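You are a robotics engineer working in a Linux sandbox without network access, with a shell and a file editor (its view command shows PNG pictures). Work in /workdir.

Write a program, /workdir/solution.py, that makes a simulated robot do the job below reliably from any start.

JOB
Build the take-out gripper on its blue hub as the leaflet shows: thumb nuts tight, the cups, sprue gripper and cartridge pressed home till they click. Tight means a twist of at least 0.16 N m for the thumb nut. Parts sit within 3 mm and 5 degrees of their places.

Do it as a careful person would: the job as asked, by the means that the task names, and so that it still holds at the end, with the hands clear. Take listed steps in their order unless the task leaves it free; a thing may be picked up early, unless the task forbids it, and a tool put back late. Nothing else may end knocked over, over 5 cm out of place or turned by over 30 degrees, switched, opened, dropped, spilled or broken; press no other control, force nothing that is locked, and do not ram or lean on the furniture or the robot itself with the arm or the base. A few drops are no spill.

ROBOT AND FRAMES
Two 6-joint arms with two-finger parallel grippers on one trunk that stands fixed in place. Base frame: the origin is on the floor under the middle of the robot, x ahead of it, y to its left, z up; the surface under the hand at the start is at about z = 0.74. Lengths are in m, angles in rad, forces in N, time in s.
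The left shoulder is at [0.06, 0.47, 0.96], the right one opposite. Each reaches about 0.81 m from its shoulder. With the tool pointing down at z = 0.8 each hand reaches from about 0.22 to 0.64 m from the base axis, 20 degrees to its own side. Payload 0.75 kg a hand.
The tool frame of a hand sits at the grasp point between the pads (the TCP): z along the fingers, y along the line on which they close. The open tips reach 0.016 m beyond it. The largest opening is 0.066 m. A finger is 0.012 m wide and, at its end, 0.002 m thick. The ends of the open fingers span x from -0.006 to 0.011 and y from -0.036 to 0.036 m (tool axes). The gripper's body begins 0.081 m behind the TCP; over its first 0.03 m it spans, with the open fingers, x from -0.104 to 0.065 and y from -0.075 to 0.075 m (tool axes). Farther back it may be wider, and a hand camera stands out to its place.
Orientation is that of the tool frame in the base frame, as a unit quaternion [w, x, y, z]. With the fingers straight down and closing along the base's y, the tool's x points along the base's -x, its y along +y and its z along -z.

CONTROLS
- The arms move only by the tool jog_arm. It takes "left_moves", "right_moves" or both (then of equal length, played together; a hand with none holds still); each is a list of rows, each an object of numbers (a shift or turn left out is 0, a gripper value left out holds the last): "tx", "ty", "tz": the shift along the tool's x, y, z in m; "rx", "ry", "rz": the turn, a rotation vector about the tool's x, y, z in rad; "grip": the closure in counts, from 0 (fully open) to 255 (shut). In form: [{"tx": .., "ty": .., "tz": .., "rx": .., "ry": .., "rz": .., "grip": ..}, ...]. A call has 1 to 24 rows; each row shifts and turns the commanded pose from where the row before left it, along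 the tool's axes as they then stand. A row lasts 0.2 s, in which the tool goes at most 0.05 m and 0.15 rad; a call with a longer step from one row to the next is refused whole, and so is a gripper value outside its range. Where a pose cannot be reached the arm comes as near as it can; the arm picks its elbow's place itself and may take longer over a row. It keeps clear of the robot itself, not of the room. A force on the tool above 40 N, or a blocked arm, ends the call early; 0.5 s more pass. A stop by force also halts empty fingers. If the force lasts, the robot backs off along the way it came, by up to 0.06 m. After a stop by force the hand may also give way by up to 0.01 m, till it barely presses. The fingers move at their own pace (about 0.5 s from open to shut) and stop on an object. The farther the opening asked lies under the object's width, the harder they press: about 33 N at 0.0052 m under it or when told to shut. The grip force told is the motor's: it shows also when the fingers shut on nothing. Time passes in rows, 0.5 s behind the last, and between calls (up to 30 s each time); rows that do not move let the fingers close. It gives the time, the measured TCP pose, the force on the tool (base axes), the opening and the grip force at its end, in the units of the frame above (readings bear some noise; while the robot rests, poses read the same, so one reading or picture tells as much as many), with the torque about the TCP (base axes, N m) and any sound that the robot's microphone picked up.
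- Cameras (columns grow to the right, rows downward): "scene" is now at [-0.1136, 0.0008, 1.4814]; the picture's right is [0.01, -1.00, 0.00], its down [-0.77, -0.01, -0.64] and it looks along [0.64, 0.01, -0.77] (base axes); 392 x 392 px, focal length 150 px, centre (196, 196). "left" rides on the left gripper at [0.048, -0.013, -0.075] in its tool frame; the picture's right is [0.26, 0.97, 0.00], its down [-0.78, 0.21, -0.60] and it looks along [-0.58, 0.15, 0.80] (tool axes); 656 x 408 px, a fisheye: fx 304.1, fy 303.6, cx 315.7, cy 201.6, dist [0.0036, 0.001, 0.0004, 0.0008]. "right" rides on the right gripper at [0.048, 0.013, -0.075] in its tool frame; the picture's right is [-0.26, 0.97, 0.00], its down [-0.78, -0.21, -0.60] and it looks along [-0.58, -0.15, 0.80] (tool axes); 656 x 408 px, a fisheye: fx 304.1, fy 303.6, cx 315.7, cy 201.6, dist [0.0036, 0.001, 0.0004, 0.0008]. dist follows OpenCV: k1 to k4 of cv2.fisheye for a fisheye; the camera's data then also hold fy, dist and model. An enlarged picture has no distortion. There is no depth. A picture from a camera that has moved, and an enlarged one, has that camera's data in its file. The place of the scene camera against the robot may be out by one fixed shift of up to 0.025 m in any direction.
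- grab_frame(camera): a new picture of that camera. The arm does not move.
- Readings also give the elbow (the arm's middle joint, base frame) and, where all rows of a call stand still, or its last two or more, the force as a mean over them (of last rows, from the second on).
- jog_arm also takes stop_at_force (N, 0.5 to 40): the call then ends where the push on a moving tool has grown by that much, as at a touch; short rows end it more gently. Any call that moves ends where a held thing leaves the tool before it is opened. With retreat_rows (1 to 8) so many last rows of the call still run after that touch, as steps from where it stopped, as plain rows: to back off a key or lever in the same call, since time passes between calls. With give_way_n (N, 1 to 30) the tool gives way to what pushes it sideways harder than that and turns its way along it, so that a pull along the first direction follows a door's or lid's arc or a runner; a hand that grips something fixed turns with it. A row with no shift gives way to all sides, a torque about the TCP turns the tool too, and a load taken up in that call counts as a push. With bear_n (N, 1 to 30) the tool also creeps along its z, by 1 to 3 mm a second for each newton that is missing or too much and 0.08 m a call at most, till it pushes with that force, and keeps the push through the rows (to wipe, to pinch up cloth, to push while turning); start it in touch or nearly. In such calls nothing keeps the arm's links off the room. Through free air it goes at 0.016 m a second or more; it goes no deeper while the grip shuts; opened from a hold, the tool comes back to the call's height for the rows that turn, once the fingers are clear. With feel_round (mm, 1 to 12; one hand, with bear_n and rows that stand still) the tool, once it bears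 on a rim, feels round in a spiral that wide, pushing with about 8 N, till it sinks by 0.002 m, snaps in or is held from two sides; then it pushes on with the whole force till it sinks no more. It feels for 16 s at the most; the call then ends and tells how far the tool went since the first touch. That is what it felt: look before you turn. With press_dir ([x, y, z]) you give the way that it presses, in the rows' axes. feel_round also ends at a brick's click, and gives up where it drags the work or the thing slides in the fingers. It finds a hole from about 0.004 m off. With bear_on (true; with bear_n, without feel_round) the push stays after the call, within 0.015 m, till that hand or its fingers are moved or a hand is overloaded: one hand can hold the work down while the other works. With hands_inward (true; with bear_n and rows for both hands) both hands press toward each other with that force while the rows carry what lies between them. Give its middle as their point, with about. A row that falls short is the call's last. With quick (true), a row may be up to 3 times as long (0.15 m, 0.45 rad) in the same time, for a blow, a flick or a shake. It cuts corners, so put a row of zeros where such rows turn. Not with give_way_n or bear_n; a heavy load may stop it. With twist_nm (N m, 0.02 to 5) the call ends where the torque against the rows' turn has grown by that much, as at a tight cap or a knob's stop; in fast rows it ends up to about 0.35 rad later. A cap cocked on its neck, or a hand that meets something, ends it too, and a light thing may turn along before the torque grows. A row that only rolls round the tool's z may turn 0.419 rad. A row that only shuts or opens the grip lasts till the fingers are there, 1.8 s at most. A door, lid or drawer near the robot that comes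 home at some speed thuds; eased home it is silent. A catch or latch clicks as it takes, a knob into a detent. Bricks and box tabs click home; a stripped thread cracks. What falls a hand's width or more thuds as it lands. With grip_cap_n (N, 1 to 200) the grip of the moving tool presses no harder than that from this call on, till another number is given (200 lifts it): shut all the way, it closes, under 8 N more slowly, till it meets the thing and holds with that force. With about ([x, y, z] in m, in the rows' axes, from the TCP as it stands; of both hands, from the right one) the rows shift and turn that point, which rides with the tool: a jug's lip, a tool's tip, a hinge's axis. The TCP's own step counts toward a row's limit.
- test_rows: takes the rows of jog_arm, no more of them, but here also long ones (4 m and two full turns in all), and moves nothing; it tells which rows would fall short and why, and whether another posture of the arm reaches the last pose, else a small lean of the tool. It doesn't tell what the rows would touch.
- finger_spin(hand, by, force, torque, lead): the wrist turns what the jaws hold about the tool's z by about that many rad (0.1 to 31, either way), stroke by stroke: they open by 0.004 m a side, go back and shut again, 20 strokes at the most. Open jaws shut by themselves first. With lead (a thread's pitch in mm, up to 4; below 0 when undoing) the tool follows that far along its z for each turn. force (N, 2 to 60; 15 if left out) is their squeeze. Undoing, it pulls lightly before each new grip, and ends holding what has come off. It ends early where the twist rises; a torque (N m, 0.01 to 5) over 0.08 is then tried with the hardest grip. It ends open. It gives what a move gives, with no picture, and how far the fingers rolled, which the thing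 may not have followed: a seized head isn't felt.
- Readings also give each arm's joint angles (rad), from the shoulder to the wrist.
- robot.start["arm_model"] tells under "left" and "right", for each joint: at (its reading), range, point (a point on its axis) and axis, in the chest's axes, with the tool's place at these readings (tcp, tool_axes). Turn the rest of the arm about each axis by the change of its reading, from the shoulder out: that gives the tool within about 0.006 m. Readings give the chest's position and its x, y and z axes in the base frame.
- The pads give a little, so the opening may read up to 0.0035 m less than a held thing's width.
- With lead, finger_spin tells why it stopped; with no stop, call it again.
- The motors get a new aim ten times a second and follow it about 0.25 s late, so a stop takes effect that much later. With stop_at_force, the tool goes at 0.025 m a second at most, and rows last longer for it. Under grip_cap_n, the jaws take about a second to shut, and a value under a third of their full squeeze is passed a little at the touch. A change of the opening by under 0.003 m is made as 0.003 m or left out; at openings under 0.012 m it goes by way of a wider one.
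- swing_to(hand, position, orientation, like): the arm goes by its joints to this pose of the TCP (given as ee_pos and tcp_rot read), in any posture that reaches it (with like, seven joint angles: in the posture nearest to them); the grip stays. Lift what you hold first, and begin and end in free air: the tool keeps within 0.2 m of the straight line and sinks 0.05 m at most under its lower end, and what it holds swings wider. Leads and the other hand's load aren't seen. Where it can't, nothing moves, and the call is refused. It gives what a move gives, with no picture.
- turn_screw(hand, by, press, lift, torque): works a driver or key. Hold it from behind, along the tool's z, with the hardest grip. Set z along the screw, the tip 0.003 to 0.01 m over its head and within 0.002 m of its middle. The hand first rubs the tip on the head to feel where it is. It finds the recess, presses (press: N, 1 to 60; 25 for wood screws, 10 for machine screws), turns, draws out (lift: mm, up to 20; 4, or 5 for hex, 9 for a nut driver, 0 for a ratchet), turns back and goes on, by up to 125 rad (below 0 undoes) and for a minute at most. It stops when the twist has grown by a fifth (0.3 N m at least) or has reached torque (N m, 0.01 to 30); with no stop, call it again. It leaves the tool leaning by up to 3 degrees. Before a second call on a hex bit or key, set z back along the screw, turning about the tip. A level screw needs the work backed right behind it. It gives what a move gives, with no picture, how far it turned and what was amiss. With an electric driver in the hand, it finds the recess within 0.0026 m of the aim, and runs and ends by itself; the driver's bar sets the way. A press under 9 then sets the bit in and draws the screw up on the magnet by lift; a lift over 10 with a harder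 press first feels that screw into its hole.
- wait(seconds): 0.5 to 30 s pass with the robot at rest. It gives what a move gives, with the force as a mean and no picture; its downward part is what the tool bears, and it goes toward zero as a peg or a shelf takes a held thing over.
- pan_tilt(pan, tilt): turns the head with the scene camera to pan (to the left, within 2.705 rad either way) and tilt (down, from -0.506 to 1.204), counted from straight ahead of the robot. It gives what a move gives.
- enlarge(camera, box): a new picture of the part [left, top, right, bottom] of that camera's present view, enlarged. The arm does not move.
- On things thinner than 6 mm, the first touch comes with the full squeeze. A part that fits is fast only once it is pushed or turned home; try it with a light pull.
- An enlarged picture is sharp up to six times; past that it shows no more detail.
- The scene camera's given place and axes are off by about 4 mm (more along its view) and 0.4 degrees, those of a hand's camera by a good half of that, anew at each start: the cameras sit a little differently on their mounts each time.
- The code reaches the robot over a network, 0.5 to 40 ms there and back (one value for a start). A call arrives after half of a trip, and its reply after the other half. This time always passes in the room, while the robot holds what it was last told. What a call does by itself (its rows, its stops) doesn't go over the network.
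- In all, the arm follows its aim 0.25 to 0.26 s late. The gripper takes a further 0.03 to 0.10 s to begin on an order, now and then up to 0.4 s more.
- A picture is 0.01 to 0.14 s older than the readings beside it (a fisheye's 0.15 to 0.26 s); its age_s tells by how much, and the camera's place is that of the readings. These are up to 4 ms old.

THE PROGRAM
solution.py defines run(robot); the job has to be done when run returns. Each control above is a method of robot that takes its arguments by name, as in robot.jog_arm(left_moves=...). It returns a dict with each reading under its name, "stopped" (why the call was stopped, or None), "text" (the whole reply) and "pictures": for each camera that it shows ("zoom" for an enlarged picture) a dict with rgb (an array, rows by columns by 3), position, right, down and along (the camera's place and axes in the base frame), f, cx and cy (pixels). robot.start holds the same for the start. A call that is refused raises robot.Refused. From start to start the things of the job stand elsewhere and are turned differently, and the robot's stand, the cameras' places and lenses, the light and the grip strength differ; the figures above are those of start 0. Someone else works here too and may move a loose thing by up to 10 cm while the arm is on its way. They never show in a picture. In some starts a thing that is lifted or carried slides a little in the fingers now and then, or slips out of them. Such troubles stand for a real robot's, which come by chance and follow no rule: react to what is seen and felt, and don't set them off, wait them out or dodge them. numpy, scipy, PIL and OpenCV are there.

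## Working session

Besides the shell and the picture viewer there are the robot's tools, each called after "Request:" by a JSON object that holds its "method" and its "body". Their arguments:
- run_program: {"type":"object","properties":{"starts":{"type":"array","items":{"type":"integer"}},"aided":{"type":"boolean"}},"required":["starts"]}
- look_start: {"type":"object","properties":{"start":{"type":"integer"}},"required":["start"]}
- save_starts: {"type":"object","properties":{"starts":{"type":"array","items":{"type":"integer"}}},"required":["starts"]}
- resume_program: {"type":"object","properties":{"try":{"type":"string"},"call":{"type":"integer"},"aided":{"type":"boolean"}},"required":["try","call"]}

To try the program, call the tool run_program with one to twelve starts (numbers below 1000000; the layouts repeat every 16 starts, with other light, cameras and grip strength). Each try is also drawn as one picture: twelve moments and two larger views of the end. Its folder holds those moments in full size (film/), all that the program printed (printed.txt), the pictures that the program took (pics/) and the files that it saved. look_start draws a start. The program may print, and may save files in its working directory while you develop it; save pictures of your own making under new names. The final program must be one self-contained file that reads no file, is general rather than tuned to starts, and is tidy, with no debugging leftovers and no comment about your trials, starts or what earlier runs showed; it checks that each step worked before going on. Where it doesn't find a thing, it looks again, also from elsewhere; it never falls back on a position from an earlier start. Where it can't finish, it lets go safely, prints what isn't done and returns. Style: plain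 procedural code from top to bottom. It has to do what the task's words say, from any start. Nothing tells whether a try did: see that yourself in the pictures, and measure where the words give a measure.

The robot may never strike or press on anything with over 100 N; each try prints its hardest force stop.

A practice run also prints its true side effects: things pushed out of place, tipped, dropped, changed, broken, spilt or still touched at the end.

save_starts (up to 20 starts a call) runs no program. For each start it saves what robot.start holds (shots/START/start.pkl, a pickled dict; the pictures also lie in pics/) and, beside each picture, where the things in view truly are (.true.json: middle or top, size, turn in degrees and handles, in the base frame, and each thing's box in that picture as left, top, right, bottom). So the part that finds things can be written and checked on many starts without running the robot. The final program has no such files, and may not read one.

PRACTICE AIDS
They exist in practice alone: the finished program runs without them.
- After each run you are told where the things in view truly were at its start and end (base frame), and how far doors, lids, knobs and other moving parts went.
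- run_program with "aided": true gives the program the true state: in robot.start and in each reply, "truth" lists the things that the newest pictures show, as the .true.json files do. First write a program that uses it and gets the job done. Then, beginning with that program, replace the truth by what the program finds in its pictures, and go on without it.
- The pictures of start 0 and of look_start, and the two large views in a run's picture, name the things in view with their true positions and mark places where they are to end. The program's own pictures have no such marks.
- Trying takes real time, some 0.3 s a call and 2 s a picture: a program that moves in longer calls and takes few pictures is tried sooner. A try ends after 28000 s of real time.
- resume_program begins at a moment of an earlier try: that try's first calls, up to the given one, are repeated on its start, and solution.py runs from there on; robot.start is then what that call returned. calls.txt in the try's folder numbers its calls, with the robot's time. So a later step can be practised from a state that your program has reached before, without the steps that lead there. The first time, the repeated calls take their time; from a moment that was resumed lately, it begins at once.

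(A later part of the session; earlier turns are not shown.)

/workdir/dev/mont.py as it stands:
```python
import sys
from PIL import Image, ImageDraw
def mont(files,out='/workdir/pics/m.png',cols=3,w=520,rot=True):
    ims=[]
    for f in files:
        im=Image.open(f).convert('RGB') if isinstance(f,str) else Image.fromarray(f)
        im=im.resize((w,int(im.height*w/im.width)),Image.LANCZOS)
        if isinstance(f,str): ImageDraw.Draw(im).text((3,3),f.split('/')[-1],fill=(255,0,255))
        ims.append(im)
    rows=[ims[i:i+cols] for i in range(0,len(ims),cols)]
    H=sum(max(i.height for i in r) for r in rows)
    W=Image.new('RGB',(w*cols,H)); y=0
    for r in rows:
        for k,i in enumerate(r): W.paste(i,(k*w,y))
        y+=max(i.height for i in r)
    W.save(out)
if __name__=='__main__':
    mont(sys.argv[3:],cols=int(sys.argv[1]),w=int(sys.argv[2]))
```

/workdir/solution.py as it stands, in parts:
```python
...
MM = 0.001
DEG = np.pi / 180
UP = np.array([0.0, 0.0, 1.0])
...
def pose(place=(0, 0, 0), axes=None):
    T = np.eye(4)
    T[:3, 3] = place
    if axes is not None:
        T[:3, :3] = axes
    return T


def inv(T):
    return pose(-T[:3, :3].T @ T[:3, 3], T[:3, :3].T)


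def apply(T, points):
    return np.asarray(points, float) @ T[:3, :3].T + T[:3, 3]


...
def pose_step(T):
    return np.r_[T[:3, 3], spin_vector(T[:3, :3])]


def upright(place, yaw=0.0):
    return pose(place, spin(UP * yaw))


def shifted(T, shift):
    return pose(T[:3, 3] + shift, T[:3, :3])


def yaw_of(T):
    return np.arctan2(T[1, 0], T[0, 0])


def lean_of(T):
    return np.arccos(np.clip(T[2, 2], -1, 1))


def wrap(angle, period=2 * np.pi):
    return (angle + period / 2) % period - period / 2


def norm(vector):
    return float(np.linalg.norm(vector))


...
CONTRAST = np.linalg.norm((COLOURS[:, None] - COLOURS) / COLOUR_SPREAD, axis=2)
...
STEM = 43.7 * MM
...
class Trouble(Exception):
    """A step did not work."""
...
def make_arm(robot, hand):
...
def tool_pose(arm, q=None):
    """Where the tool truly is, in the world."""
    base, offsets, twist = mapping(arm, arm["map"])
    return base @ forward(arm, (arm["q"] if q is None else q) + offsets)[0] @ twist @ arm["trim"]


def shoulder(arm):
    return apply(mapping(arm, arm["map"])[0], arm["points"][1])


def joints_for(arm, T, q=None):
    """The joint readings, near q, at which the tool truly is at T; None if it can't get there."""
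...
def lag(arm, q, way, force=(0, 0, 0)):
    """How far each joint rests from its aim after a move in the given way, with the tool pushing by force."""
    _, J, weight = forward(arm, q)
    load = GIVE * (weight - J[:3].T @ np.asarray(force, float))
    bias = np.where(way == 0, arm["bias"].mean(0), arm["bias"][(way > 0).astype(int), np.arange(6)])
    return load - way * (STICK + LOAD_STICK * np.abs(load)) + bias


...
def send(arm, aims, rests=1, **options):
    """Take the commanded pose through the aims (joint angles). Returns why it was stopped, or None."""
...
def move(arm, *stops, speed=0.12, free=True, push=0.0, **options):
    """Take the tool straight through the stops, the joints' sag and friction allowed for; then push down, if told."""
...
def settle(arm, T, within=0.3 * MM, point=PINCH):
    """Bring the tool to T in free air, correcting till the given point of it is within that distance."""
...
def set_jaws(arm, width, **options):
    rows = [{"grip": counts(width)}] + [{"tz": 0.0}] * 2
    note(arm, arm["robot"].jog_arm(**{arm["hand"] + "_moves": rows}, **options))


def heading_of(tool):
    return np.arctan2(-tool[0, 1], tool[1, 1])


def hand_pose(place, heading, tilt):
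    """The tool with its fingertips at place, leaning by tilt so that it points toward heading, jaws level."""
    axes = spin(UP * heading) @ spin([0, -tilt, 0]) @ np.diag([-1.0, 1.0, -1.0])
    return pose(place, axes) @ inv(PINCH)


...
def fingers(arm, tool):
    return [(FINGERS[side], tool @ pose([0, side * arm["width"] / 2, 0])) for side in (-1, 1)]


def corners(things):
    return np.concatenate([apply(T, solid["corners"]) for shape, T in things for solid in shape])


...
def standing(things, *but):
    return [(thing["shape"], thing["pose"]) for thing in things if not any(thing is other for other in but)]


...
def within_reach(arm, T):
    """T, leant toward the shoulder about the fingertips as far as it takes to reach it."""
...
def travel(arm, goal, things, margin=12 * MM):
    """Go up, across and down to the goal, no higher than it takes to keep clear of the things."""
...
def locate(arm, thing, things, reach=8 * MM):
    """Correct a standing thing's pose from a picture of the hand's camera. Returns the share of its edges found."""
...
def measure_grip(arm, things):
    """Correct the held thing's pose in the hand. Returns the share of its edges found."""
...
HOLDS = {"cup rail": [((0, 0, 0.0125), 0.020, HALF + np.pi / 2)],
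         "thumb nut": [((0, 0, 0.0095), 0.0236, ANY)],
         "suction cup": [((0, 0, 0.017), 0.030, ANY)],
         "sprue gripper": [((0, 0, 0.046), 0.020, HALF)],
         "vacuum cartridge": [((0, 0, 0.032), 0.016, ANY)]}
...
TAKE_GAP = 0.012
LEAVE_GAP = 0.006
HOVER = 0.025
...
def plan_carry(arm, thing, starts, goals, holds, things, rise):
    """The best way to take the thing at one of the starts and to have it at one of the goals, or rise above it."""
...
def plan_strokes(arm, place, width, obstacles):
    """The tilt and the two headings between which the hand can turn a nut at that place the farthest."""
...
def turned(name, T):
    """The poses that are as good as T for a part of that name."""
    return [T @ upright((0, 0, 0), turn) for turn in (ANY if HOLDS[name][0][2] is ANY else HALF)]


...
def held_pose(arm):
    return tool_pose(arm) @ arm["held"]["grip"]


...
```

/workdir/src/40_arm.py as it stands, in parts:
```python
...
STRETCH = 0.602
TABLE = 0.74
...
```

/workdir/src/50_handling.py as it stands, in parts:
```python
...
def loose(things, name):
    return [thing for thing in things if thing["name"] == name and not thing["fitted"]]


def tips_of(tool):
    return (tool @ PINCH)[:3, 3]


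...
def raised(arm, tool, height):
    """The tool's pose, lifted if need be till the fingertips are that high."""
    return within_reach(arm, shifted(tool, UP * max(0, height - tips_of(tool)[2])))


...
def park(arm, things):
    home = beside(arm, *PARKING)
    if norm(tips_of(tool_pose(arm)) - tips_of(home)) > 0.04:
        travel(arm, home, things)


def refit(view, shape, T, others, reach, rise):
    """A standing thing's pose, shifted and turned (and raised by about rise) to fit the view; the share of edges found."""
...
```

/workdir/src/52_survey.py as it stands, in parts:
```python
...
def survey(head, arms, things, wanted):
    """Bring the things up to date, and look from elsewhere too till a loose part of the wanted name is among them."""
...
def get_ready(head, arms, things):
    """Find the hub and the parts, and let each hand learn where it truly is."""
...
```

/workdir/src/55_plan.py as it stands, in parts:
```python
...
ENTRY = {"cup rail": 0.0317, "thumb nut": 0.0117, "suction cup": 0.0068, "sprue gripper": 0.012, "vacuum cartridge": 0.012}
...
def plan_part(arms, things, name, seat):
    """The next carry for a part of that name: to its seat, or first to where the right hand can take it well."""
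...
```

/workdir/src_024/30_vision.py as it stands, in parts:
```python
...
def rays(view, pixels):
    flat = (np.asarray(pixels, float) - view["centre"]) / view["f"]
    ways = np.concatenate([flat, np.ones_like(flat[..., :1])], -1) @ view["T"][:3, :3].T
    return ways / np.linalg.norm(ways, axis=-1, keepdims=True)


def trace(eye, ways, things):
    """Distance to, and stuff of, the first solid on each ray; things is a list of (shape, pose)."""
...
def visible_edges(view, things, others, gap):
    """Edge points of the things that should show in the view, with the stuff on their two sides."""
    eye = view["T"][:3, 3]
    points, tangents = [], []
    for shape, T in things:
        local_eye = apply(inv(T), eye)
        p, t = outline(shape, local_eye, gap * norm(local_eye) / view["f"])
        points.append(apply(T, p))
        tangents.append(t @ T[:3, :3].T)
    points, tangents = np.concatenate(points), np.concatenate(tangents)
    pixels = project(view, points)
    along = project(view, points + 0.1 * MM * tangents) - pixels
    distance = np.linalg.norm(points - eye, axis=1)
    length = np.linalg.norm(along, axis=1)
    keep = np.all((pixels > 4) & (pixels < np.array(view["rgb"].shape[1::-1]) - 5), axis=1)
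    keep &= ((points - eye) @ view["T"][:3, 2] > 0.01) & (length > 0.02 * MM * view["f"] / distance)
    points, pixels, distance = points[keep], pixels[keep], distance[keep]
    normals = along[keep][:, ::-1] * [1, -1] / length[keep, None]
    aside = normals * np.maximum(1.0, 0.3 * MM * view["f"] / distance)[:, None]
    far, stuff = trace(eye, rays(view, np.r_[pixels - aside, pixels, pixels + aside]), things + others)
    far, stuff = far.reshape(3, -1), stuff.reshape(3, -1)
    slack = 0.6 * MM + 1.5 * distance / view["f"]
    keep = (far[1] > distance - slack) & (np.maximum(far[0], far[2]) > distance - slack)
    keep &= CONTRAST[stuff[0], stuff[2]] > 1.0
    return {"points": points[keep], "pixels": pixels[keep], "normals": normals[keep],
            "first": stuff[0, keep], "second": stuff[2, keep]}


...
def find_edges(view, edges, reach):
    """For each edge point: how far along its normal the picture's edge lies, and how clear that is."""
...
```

```bash
cd /workdir; grep -E "locate|closed|grip |PRESSED|now|down" runs/022_start0/dbg.txt | cut -c1-150 | sed 's/ sd .*//' | head -90
```

```text
  [34] locate cup rail 0.88 [ 0.62 -0.56 -1.78  0.24  0.34  0.04]
closed 0.0132 33.0 [ 0.24 -0.21  0.01] [ 6.83 -4.13 -0.3 ]
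  [39] grip cup rail 0.89 [-0.88  0.28  0.75 -0.    1.06 -0.21]
down [ 0.86 -0.12 -1.88  0.12 -0.01  0.13] [0.9 0.7 3.2]
  [49] locate cup rail 0.52 [-0.44 -0.15 -1.12 -0.16  0.38 -0.12]
closed 0.0196 32.8 [-0.71 -0.42  0.75] [-0.09 -0.31 -0.67]
  [54] grip cup rail 0.66 [-0.07 -0.04 -0.28 -0.02  0.25  0.17]
  [56] grip cup rail 0.68 [ 0.02 -0.11 -0.02  0.15  0.02 -0.09]
  [68] locate cup rail 0.81 [ 0.8  -0.3  -2.06  0.22  0.39  0.21]
closed 0.0132 33.3 [-0.04  0.41  0.2 ] [ 4.56 -2.99 -0.17]
  [74] grip cup rail 0.93 [-0.71  0.25  0.59 -0.54  1.48 -0.38]
down [-0.9   0.51 -2.24  0.1  -0.16 -0.25] [-1.5 -0.7  2.6]
  [85] locate cup rail 0.93 [-2.16 -0.11 -2.69 -0.27 -0.05 -1.24]
closed 0.0196 32.9 [0.09 0.61 0.64] [0.85 0.41 4.02]
  [89] grip cup rail 0.62 [-0.1   0.04 -0.77 -0.03  0.19  0.08]
  [91] grip cup rail 0.66 [-0.01 -0.2   0.03  0.29  0.   -0.05]
  [103] locate thumb nut 0.80 [ 0.14  0.03  0.03 -0.75 -0.37 -0.  ]
closed 0.0229 32.9 [-0.04  0.31  0.21] [ 3.43 -3.13 -0.31]
  [112] grip thumb nut 0.89 [-0.01  0.12  0.14  1.22  1.   -0.02]
down [-0.05 -0.65  0.12  0.11 -0.   -0.13] [-4.3  6.9  3.7]
  [122] locate thumb nut 0.85 [ 0.08  0.25 -0.79 -0.09 -0.02 -0.  ]
closed 0.0229 33.2 [-0.16  0.68  0.79] [-0.17  0.15 -0.08]
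  [131] grip thumb nut 0.89 [-1.42 -0.22  0.53 -0.59 -2.11  0.18]
  [133] grip thumb nut 0.93 [ 0.    0.09 -0.03  2.71  0.02 -0.79]
   [268] jog_arm stopped: stopped in row 3 (right hand): the torque grew by the amount asked; the commanded pose is now the measured one
   [274] jog_arm stopped: stopped in row 7 (right hand): the torque grew by the amount asked; the commanded pose is now the measured one
   [280] jog_arm stopped: stopped in row 8 (right hand): the torque grew by the amount asked; the commanded pose is now the measured one
  [288] locate thumb nut 0.78 [ 0.56  0.01 -0.05 -0.02 -0.22  0.  ]
closed 0.0224 33.1 [0.35 0.03 1.06] [-0.45  0.7  -0.08]
  [293] grip thumb nut 0.92 [-0.58  0.14 -0.11  0.77  1.29  0.  ]
down [ 1.55 -0.9   0.33 -0.03 -0.34 -0.26] [-1.9  2.3  5.5]
  [303] locate thumb nut 0.79 [ 0.82  0.02 -0.52  0.09 -0.07 -0.  ]
closed 0.0224 32.8 [-0.75 -0.09 -0.94] [-2.09 -2.93  2.29]
  [311] grip thumb nut 0.92 [-0.25 -0.14  0.94  1.57  1.8   0.01]
  [313] grip thumb nut 0.87 [ 0.03 -0.   -0.02  0.5  -0.05 -0.01]
   [420] jog_arm stopped: stopped in row 3 (right hand): the torque grew by the amount asked; the commanded pose is now the measured one
   [426] jog_arm stopped: stopped in row 4 (right hand): the torque grew by the amount asked; the commanded pose is now the measured one
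   [432] jog_arm stopped: stopped in row 6 (right hand): the torque grew by the amount asked; the commanded pose is now the measured one
  [440] locate suction cup 0.93 [0.15 1.52 1.02 0.14 0.11 0.  ]
closed 0.0279 33.0 [-1.11  0.29  0.67] [ 2.68  1.32 -0.33]
  [446] grip suction cup 0.93 [ 0.6   0.19 -0.6  -0.61 -0.13  0.31]
  [448] grip suction cup 0.95 [-0.12 -0.06  0.48 -0.    0.17  0.  ]
PRESSED True [ 0.05 -0.01 -0.46 -0.08 -0.02  0.27]
  [457] grip suction cup 0.92 [-0.02  0.01 -0.09 -0.04 -0.18  0.02]
   now [ 0.01 -0.02 -0.37 -0.03  0.16  0.27]
  [460] locate suction cup 0.95 [ 0.49 -0.68  0.46  0.12  0.8   0.  ]
  [463] locate suction cup 0.98 [ 1.2   0.03  0.97 -0.1   0.04 -0.  ]
closed 0.0271 32.7 [-0.96 -0.25 -0.1 ] [ 1.43  0.29 -0.07]
  [472] grip suction cup 0.94 [ 1.28 -0.01 -1.45  0.47 -0.39 -0.1 ]
  [474] grip suction cup 0.93 [-0.05 -0.02  0.15 -0.01 -0.03  0.  ]
PRESSED True [-0.69 -0.17 -0.7  -0.26  0.12  0.  ]
  [483] grip suction cup 0.92 [ 0.   -0.01 -0.26  0.08 -0.05 -0.02]
   now [-0.65 -0.2  -0.45 -0.19  0.07  0.  ]
  [486] locate suction cup 0.98 [-0.76 -0.07 -0.03 -0.13  0.06  0.  ]
  [489] locate suction cup 0.98 [ 0.68 -0.75  0.96 -0.03  0.12  0.  ]
closed 0.0271 33.2 [-0.21 -0.3  -0.17] [ 4.22  1.45 -0.44]
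  [499] grip suction cup 0.92 [ 0.44 -0.34 -0.8   1.94 -0.06 -0.4 ]
  [501] grip suction cup 0.93 [ 0.03  0.02 -0.19  0.05  0.04 -0.01]
PRESSED True [-0.54 -0.24 -0.59 -0.19  0.2   0.06]
  [512] grip suction cup 0.92 [-0.02 -0.04 -0.14  0.16 -0.01 -0.03]
   now [-0.45 -0.22 -0.45 -0.12  0.05  0.06]
  [515] locate suction cup 0.96 [-0.67 -0.33 -0.54 -0.24 -0.11  0.  ]
  [518] locate suction cup 0.96 [ 2.87 -1.62  0.14 -0.01  0.03  0.  ]
closed 0.0268 32.9 [ 0.76  0.37 -0.84] [-3.77 -2.39  1.99]
  [523] grip suction cup 0.90 [-0.53  0.1  -0.13 -0.27  0.03  0.01]
  [525] grip suction cup 0.94 [-0.   -0.04  0.06 -0.02  0.   -0.  ]
PRESSED True [-0.88  0.34 -0.92  0.36  0.31  0.2 ]
  [537] grip suction cup 0.90 [ 0.02  0.03 -0.35  0.07 -0.09  0.  ]
   now [-0.89  0.34 -0.56  0.48  0.29  0.2 ]
  [540] locate suction cup 0.96 [-1.01  0.17 -0.21  0.06  0.07  0.  ]
  [543] locate sprue gripper 0.89 [ 1.06 -0.66 -0.74 -0.15 -0.25  0.06]
closed 0.0189 32.7 [ 0.74 -0.08  0.17] [0.46 0.47 3.76]
  [549] grip sprue gripper 0.89 [-0.17 -0.1   0.2  -0.18 -0.47  0.66]
  [551] grip sprue gripper 0.83 [ 1.05  0.27 -1.2   0.04 -1.34 -0.66]
PRESSED True [-1.06 -0.12 -0.49  0.32 -0.15 -0.21]
  [570] grip sprue gripper 0.90 [-0.65 -0.02 -0.57 -0.05 -1.36 -0.3 ]
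   now [ 0.55 -0.17  0.16  0.3  -1.51  0.09]
  [573] locate sprue gripper 0.79 [-0.07  0.01  0.59  0.09 -0.84  0.04]
  [577] locate vacuum cartridge 0.97 [1.7  1.74 1.28 0.11 0.43 0.  ]
closed 0.0145 32.5 [-0.26 -0.32  0.04] [-1.68 -0.37  2.09]
  [582] grip vacuum cartridge 0.97 [ 0.18 -0.02  0.21  1.05 -0.21 -0.53]
  [585] grip vacuum cartridge 0.80 [ 0.01  0.03  0.25 -0.09 -0.09  0.04]
PRESSED True [-1.26  0.87  0.   -0.22  0.49  0.05]
  [594] grip vacuum cartridge 0.00 [0. 0. 0. 0. 0. 0.]
   now [-1.26  0.87  0.   -0.22  0.49  0.05]
  [597] locate vacuum cartridge 0.92 [-1.01  0.36  0.45 -0.1   0.09 -0.  ]
```

```bash
cd /workdir; python3 dev/mont.py 3 620 runs/022_start0/d00{49,54,85,89}_*.jpg runs/022_start0/d05{85,94}_*.jpg
```

```text
(no output)
```

View /workdir/pics/m.png

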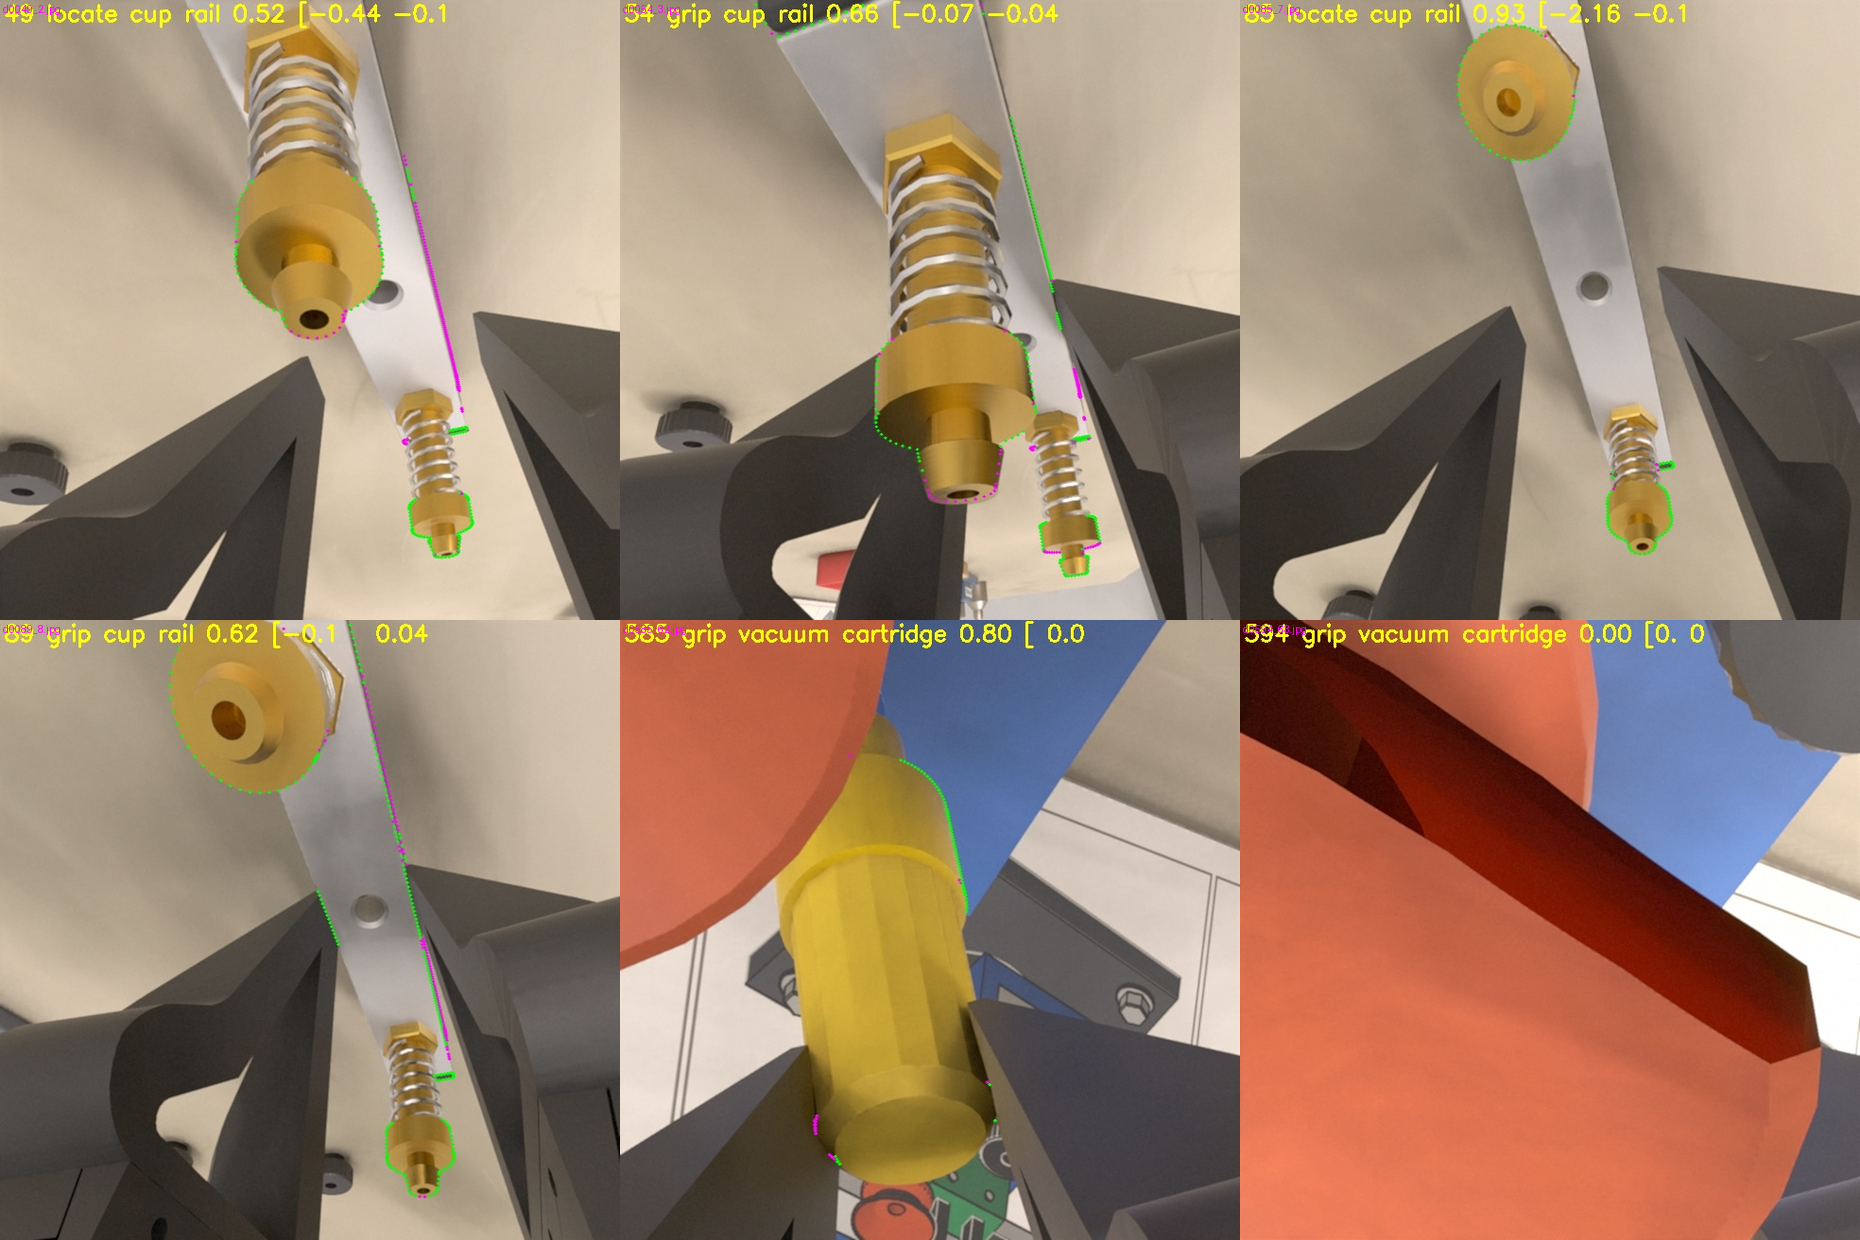

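```bash
cd /workdir; python3 - <<'EOF'
def sub(f,a,b):
    s=open(f).read(); assert s.count(a)==1,(f,a,s.count(a)); open(f,'w').write(s.replace(a,b))
sub('src/30_vision.py','''    far, stuff = trace(eye, rays(view, np.r_[pixels - aside, pixels, pixels + aside]), things + others)
    far, stuff = far.reshape(3, -1), stuff.reshape(3, -1)
''','''    across = np.concatenate([pixels + step * aside for step in (-1, 0, 1, -2.2, 2.2)])
    far, stuff = (values.reshape(5, -1) for values in trace(eye, rays(view, across), things + others))
''')
sub('src/30_vision.py','''    keep &= CONTRAST[stuff[0], stuff[2]] > 1.0
''','''    keep &= (CONTRAST[stuff[0], stuff[2]] > 1.0) & (stuff[3] == stuff[0]) & (stuff[4] == stuff[2])
''')
EOF
cat > src/58_job.py <<'EOF'


# ---------------------------------------------------------------- taking and putting down

def take(plan, things):
    """Check from above that the part is still there, grip it and lift it."""
    arm, thing, hold = plan["arm"], plan["thing"], plan["hold"]
    set_jaws(arm, plan["width"] + TAKE_GAP)
    T = thing["pose"] @ hold
    back = np.clip((OVER_ALL - tips_of(T)[2]) / -T[2, 2], HOVER, 0.13)
    travel(arm, raised(arm, T @ pose([0, 0, -back]), OVER_ALL), things)
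    if not locate(arm, thing, things):
        raise Trouble("the %s is not where it was" % thing["name"])
    travel(arm, within_reach(arm, shifted(thing["pose"] @ hold, UP * HOVER)), things)
    if not locate(arm, thing, things):
        raise Trouble("the %s is not where it was" % thing["name"])
    T = thing["pose"] @ hold
    go(arm, shifted(T, UP * 0.015), T, speed=0.05)
    settle(arm, T, 1.0 * MM)
    set_jaws(arm, 0)
    log("closed", arm["width"], arm["squeeze"], (tool_pose(arm) - T)[:3, 3] * 1000, arm["force"])  # DBG
    if not holds_part(plan):
        raise Trouble("the fingers missed the %s" % thing["name"])
    thing["grip"] = inv(tool_pose(arm)) @ thing["pose"]
    thing["grip"][1, 3] -= apply(thing["grip"], tips_of(hold))[1]
    thing["origin"], arm["held"] = thing["pose"], thing
    go(arm, within_reach(arm, shifted(tool_pose(arm), UP * 0.02)), speed=0.04, free=False)
    log("lifted", arm["width"], arm["force"])  # DBG
    check_grip(plan, things)


def holds_part(plan):
    return -5.5 * MM < plan["arm"]["width"] - plan["width"] < 2.5 * MM


def check_grip(plan, things):
    if not holds_part(plan):
        raise Trouble("the %s has left the fingers" % plan["thing"]["name"])
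    measure_grip(plan["arm"], things)


def withdraw(arm):
    """Open the fingers a little and rise."""
    set_jaws(arm, arm["width"] + LEAVE_GAP + 2 * MM)
    arm["held"] = None
    go(arm, within_reach(arm, shifted(tool_pose(arm), UP * HOVER)), speed=0.06)


def put_down(arm, goal, things):
    thing = arm["held"]
    travel(arm, within_reach(arm, shifted(goal @ inv(thing["grip"]), UP * 0.015)), things)
    measure_grip(arm, things)
    T = goal @ inv(thing["grip"])
    go(arm, shifted(T, UP * 0.008), shifted(T, UP * -0.003), speed=0.03, free=False)
    log("down", mmdeg(inv(goal) @ held_pose(arm)), arm["force"])  # DBG
    thing["pose"] = shifted(goal, (held_pose(arm) - goal)[:3, 3] * [1, 1, 0])
    withdraw(arm)


def free_hands(arms, things):
    """After a trouble: set back what a hand still holds, and take the hands out of the way."""
    for arm in arms.values():
        try:
            if arm["held"] is not None and arm["width"] > 0.008:
                put_down(arm, arm["held"]["origin"], things)
        except (Trouble, arm["robot"].Refused) as trouble:
            print("While setting it back: %s." % trouble)
        if arm["held"] is not None or arm["squeeze"] > 5:
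            withdraw(arm)
        park(arm, things)


# ---------------------------------------------------------------- seating the parts

CAPTURE = 1.0 * MM       # how far from the middle of its seat a part still slides in
FIRM = 33                # N; more than any of the push fits takes
TIGHT = 0.2              # N m
NUT_WIDTH = 0.0236


def lean_on(arm, T, force):
    """Aim at T, pushing down with about that force on what is in the way."""
    q = joints_for(arm, within_reach(arm, T, STRETCH, 5 * DEG), arm["q"])
    if q is None or send(arm, [q - lag(arm, q, arm["way"], -UP * force)], rests=2):
        raise Trouble("the %s hand could not push on" % arm["hand"])


def height_over(arm, goal):
    return held_pose(arm)[2, 3] - goal[2, 3]


def enter(plan, things):
    """Lower the held part till it has entered its seat.

    Where the part lands on the rim, the mouth is less likely to be; each try goes to the likeliest spot left."""
    arm, thing, goal = plan["arm"], plan["thing"], plan["goal"]
    entry = ENTRY[thing["name"]]
    inside = entry - min(3 * MM, 0.25 * entry)
    spots = np.array([(x, y, 0) for x in np.arange(-16, 17) for y in np.arange(-16, 17)]) * 0.25 * MM
    catches = np.exp(-(np.linalg.norm(spots[:, None] - spots, axis=2) / CAPTURE) ** 4)
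    odds = 1 / (1 + np.sum(spots ** 2, 1) / MM ** 2) ** 2
    aside = np.cross(UP, goal[:3, 3] - shoulder(arm))
    aside *= 3 * MM / norm(aside)
    trim = np.zeros(3)
    travel(arm, within_reach(arm, shifted(goal @ inv(thing["grip"]), UP * (entry + 0.012))), things)
    for number in range(24):
        if number % 3 == 0:
            check_grip(plan, things)
        spot = spots[np.argmax(catches @ odds)]
        mouth = shifted(goal, spot + trim + UP * entry) @ inv(thing["grip"])
        aim = shifted(mouth, UP * -0.002)
        go(arm, shifted(mouth, UP * 0.009 + aside), shifted(mouth, UP * 0.005), aim, speed=0.012, free=False, push=2)
        landed = (held_pose(arm)[:3, 3] - goal[:3, 3]) * [1, 1, 0]
        log("  tried", spot * 1000, "landed", landed * 1000, "%.1f" % (height_over(arm, goal) * 1000), arm["force"])  # DBG
        for force in (5, 8):
            if height_over(arm, goal) > inside:
                lean_on(arm, aim, force)
                log("     pushed", mmdeg(inv(goal) @ held_pose(arm)), arm["force"])  # DBG
        if height_over(arm, goal) < inside:
            return
        trim -= 0.4 * (landed - spot)
        odds *= 1 - 0.7 * np.exp(-(np.linalg.norm(spots - landed, axis=1) / CAPTURE) ** 4)
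        go(arm, shifted(tool_pose(arm), UP * 0.008), speed=0.03, free=False)
    raise Trouble("the %s would not enter its seat" % thing["name"])


def lower_rail(arm, goal):
    """Slide the rail down its stud till it lies between the hub's ribs."""
    home = goal @ inv(arm["held"]["grip"])
    go(arm, shifted(home, UP * 0.008), speed=0.02, free=False)
    go(arm, shifted(home, UP * -0.003), speed=0.02, free=False)
    for turn in (0, 2, -2, 4, -4, 0):
        log("  rail", mmdeg(inv(goal) @ held_pose(arm)), arm["force"])  # DBG
        if height_over(arm, goal) > 1.5 * MM:
            lean_on(arm, goal @ upright(UP * -0.002, turn * DEG) @ inv(arm["held"]["grip"]), 10)


def press(arm, home):
    """Push straight down, harder and harder, till there is a click; home is the tool's pose with the part seated."""
    for force in range(8, 61, 4):
        if "snap" in arm["heard"] or arm["force"][2] > FIRM or tool_pose(arm)[2, 3] < home[2, 3] - 4 * MM:
            break
        lean_on(arm, home, force)
        log("     press", force, (tool_pose(arm) - home)[:3, 3] * 1000, arm["force"], arm["width"])  # DBG
    move(arm, tool_pose(arm), free=False)


def press_from_above(arm, part, seat, things):
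    """Press a part that stands in its seat home with the fingertips."""
    width, height = TOPS[part["name"]]
    top = [((0, 0, height + 2 * MM), width - LEAVE_GAP, HOLDS[part["name"]][0][2])]
    plan = plan_carry(arm, part, turned(part["name"], seat), turned(part["name"], seat), top, things, HOVER)
    if plan["clear"] < -4 * MM:
        raise Trouble("there is no way to press the %s" % part["name"])
    home = shifted(plan["goal"] @ plan["hold"], UP * -4 * MM)
    set_jaws(arm, width)
    travel(arm, within_reach(arm, shifted(home, UP * HOVER)), things)
    go(arm, shifted(home, UP * 0.015), home, speed=0.015, free=False)
    press(arm, home)
    go(arm, within_reach(arm, shifted(home, UP * HOVER)), speed=0.05)


def height_in_seat(arm, part, seat, things):
    """How far above its seat the hand's camera sees the part; None if it doesn't see it there."""
    view = look(arm, corners([(part["shape"], seat)]))
    others = standing(things, part) + fingers(arm, tool_pose(arm))
    T, share = refit(view, part["shape"], seat, others, 6 * MM, 3 * MM)
    debug(view, [(part["shape"], T)], others, "seat %s %.2f %s" % (part["name"], share, mmdeg(inv(seat) @ T)))  # DBG
    in_place = norm((T - seat)[:2, 3]) < 3.5 * MM and abs(wrap(yaw_of(T) - yaw_of(seat))) < 4 * DEG
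    return T[2, 3] - seat[2, 3] if share > 0.5 and in_place else None


def arc(arm, centre, first, last, tilt, rise=0.0, pace=7 * DEG, **options):
    """Turn the hand about the upright line through centre, rising by so much half way."""
    shares = np.linspace(0, 1, int(abs(last - first) / pace) + 2)[1:]
    stops = [hand_pose(centre + UP * rise * np.sin(np.pi * s), first + s * (last - first), tilt) for s in shares]
    return move(arm, *stops, speed=0.1, **options)


def tighten(arm, nut, seat, things):
    """Run the nut down, stroke by stroke, till it is on the rail and stops three strokes, each a harder one."""
    centre = seat[:3, 3] + UP * 0.0115
    tilt, first, last = plan_strokes(arm, centre, NUT_WIDTH, standing(things, nut))
    log("strokes", tilt / DEG, first / DEG, last / DEG)  # DBG
    set_jaws(arm, NUT_WIDTH + LEAVE_GAP)
    start = hand_pose(centre, first, tilt)
    travel(arm, within_reach(arm, shifted(start, UP * 0.02)), things)
    go(arm, start, speed=0.05)
    stops = 0
    for _ in range(int(10 * 2 * np.pi / (first - last))):
        set_jaws(arm, 0)
        if arm["width"] < NUT_WIDTH - 5 * MM:
            raise Trouble("the fingers missed the thumb nut on its stud")
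        stopped = arc(arm, centre - UP * MM, first, last, tilt, pace=(3 if stops else 7) * DEG,
                      free=False, rests=0, twist_nm=TIGHT + 0.04 * stops)
        log("  stroke", stops, tips_of(tool_pose(arm)) * 1000, "h %.1f" % (heading_of(tool_pose(arm)) / DEG), arm["force"], arm["torque"], arm["width"], arm["squeeze"])  # DBG
        stops = stops + 1 if "torque" in str(stopped) or arm["torque"][2] > TIGHT + 0.05 else 0
        set_jaws(arm, NUT_WIDTH + LEAVE_GAP)
        arc(arm, centre, heading_of(tool_pose(arm)), first, tilt, 0.007 if tilt > 5 * DEG else 0)
        if stops == 3:
            height = height_in_seat(arm, nut, seat, things)
            if height is None or height < 2 * MM:
                go(arm, within_reach(arm, shifted(start, UP * HOVER)), speed=0.06)
                return
            stops = 0
    raise Trouble("the thumb nut did not come tight")


# For pressing with the fingertips: their opening, and the height of the part's top.
TOPS = {"suction cup": (0.022, 0.025), "sprue gripper": (0.013, 0.056), "vacuum cartridge": (0.0, 0.038)}


def fit_part(head, arms, things, name, seat):
    """Bring a part of that name to its seat and make it fast there, starting afresh after any trouble."""
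    arm = arms["right"]
    arm["heard"] = ""
    for _ in range(10):
        try:
            survey(head, arms, things, name)
            entered = [part for part in loose(things, name) if name != "cup rail" and norm((part["pose"] - seat)[:3, 3]) < 0.012]
            if entered:
                part, goal = entered[0], seat
            else:
                plan = plan_part(arms, things, name, seat)
                part, goal = plan["thing"], plan["goal"]
                take(plan, things)
                if not plan["to_seat"]:
                    put_down(plan["arm"], goal, things)
                    continue
                part["pose"], arm["heard"] = goal, ""
                enter(plan, things)
                part["origin"] = None
                if name == "cup rail":
                    lower_rail(arm, goal)
                elif name in TOPS:
                    press(arm, goal @ inv(part["grip"]))
                withdraw(arm)
            if name == "thumb nut":
                tighten(arm, part, goal, things)
            elif name in TOPS and "snap" not in arm["heard"]:
                press_from_above(arm, part, goal, things)
                if "snap" not in arm["heard"]:
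                    raise Trouble("the %s did not click" % name)
            height = height_in_seat(arm, part, goal, things)
            if height is None or height > 2.5 * MM:
                raise Trouble("the %s does not show in its seat" % name)
            part["pose"], part["fitted"] = goal, True
            return
        except (Trouble, arm["robot"].Refused) as trouble:
            print("Trying again: %s." % trouble)
            free_hands(arms, things)
    raise Trouble("the %s could not be fitted" % name)


# The leaflet's steps in their order, with each part's place on the hub.
STEPS = ([("cup rail", (x, 0, 0.066)) for x in (0.042, -0.042)]
         + [("thumb nut", (x, 0, 0.086)) for x in (0.042, -0.042)]
         + [("suction cup", (x, y, 0.1225)) for x in (0.042, -0.042) for y in (STEM, -STEM)]
         + [("sprue gripper", (0, 0, 0.066)), ("vacuum cartridge", (0.0909, 0, 0.066))])


def run(robot):
    arms = {hand: make_arm(robot, hand) for hand in ("left", "right")}
    head, things, steps = {"robot": robot, "base": pose(UP * -TABLE)}, [], list(STEPS)
    try:
        get_ready(head, arms, things)
        while steps:
            checkpoint(len(STEPS) - len(steps), head, arms, things)  # DBG
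            name, place = steps[0]
            fit_part(head, arms, things, name, pose(place))
            steps.pop(0)
    except (Trouble, robot.Refused) as trouble:
        print("Stopped: %s. Not done: %s." % (trouble, ", ".join(name for name, _ in steps)))
    try:
        free_hands(arms, things)
    except (Trouble, robot.Refused) as trouble:
        print("The hands are not clear: %s." % trouble)
    if not steps:
        print("The take-out gripper is built.")
EOF
python3 - <<'EOF'
def sub(f,a,b):
    s=open(f).read(); assert s.count(a)==1,(f,a,s.count(a)); open(f,'w').write(s.replace(a,b))
sub('/workdir/src/58_job.py','''if arm["held"] is not None and arm["width"] > 0.008:''','''if arm["held"] is not None and arm["held"]["origin"] is not None and arm["width"] > 0.008:''')
EOF
cat > dev/rec.py <<'EOF'

import pickle,time,traceback
np.set_printoptions(precision=2,suppress=True,linewidth=170)
LOG=[]; NOTES=[]; T0=time.time(); LAST={}
class Rec:
    def __init__(s,robot): s._r=robot; s.start=robot.start; s.Refused=robot.Refused
    def __getattr__(s,n):
        def f(**k):
            try: r=getattr(s._r,n)(**k)
            except s.Refused as e: log('   REFUSED',n,e); raise
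            LOG.append((n,k,{a:(b if a!='pictures' else {c:{x:y for x,y in p.items() if x!='rgb'} for c,p in b.items()}) for a,b in r.items()}))
            if r['stopped']: log('   [%d] %s stopped: %s'%(len(LOG),n,r['stopped']))
            if r.get('heard'): log('   [%d] heard %s'%(len(LOG),r['heard']))
            return r
        return f
_look=look
def look(arm,*a,**k):
    v=_look(arm,*a,**k); LOG[-1][2]['pictures']['zoom'].update(T=v['T'],mount=arm['mount'].copy(),width=arm['width'],call=len(LOG),cast=arm['cast'],held=arm['held'] and (arm['held']['name'],held_pose(arm))); return v
def dump(): pickle.dump(LOG,open('log.pkl','wb'))
def mmdeg(T): return np.round(pose_step(T)*[1000,1000,1000,57.3,57.3,57.3],2)
def debug(view,things,others,text):
    log('  [%d] %s'%(len(LOG),text))
    im=(255*(view['rgb']/255)**0.7).astype(np.uint8)
    e=visible_edges(view,list(things),list(others),4)
    if len(e['pixels']):
        o,c=find_edges(view,e,3)
        for p,a,b in zip(e['pixels'],o,c):
            cv2.circle(im,tuple(int(v) for v in np.round(p*8)),8,(0,255,0) if abs(a)<1.5 and b>0.15 else (255,0,255),-1,cv2.LINE_AA,3)
    cv2.putText(im,'%d '%len(LOG)+text[:32],(4,22),0,0.8,(255,255,0),2)
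    cv2.imwrite('d%04d_%s.jpg'%(len(LOG),text.split()[0]),im[...,::-1])
    if text.startswith('survey'): pickle.dump({k:(x.astype(np.uint8) if k=='rgb' else x) for k,x in view.items() if k not in('colours','paints')},open('v%04d.pkl'%len(LOG),'wb'))
import builtins
def log(*a):
    with open('dbg.txt','a') as f: builtins.print(*a,file=f)
def print(*a): log('SAY [%d]'%len(LOG),*a); builtins.print('[%d]'%len(LOG),*a)
def checkpoint(k,head,A,things):
    st=({k:v for k,v in head.items() if k!='robot'},{h:{k:v for k,v in a.items() if k not in('robot',)} for h,a in A.items()},things)
    pickle.dump(st,open('ck_%s.pkl'%k,'wb')); log('CHECKPOINT',k,len(LOG),LOG and LOG[-1][2].get('clock'),'real %.0f cpu %.0f'%(time.time()-T0,time.process_time())); dump()
def sh(p): 
    if p['merit']<-0.5: return 'none'
    a,b=p['start']@p['hold'],p['goal']@p['hold']
    return '%s m%.1f c%.1f y%.0f t%.0f h%.0f>%.0f start %s goal %s'%(p['arm']['hand'],p['merit']*1000,p['clear']*1000,tips_of(p['hold'])[1]*1000,180-lean_of(a)/DEG,heading_of(a)/DEG,heading_of(b)/DEG,p['start'][:2,3],p['goal'][:3,3])
_run=run
def run(robot):
    try: _run(Rec(robot)); log('END',len(LOG),'real %.0f cpu %.0f'%(time.time()-T0,time.process_time()))
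    except Exception: log(traceback.format_exc()); raise
    finally: dump()
EOF
cat > dev/mk.sh <<'EOF'
#!/bin/bash
# dev build with logging; optional extra file appended
cd /workdir; cat $(ls src/[1-5]*.py) dev/rec.py $1 > solution.py; python3 -c "import solution"
EOF
dev/mk.sh; python3 -m pyflakes solution.py 2>&1 | head
```

```text
python3.13: No module named pyflakes
```

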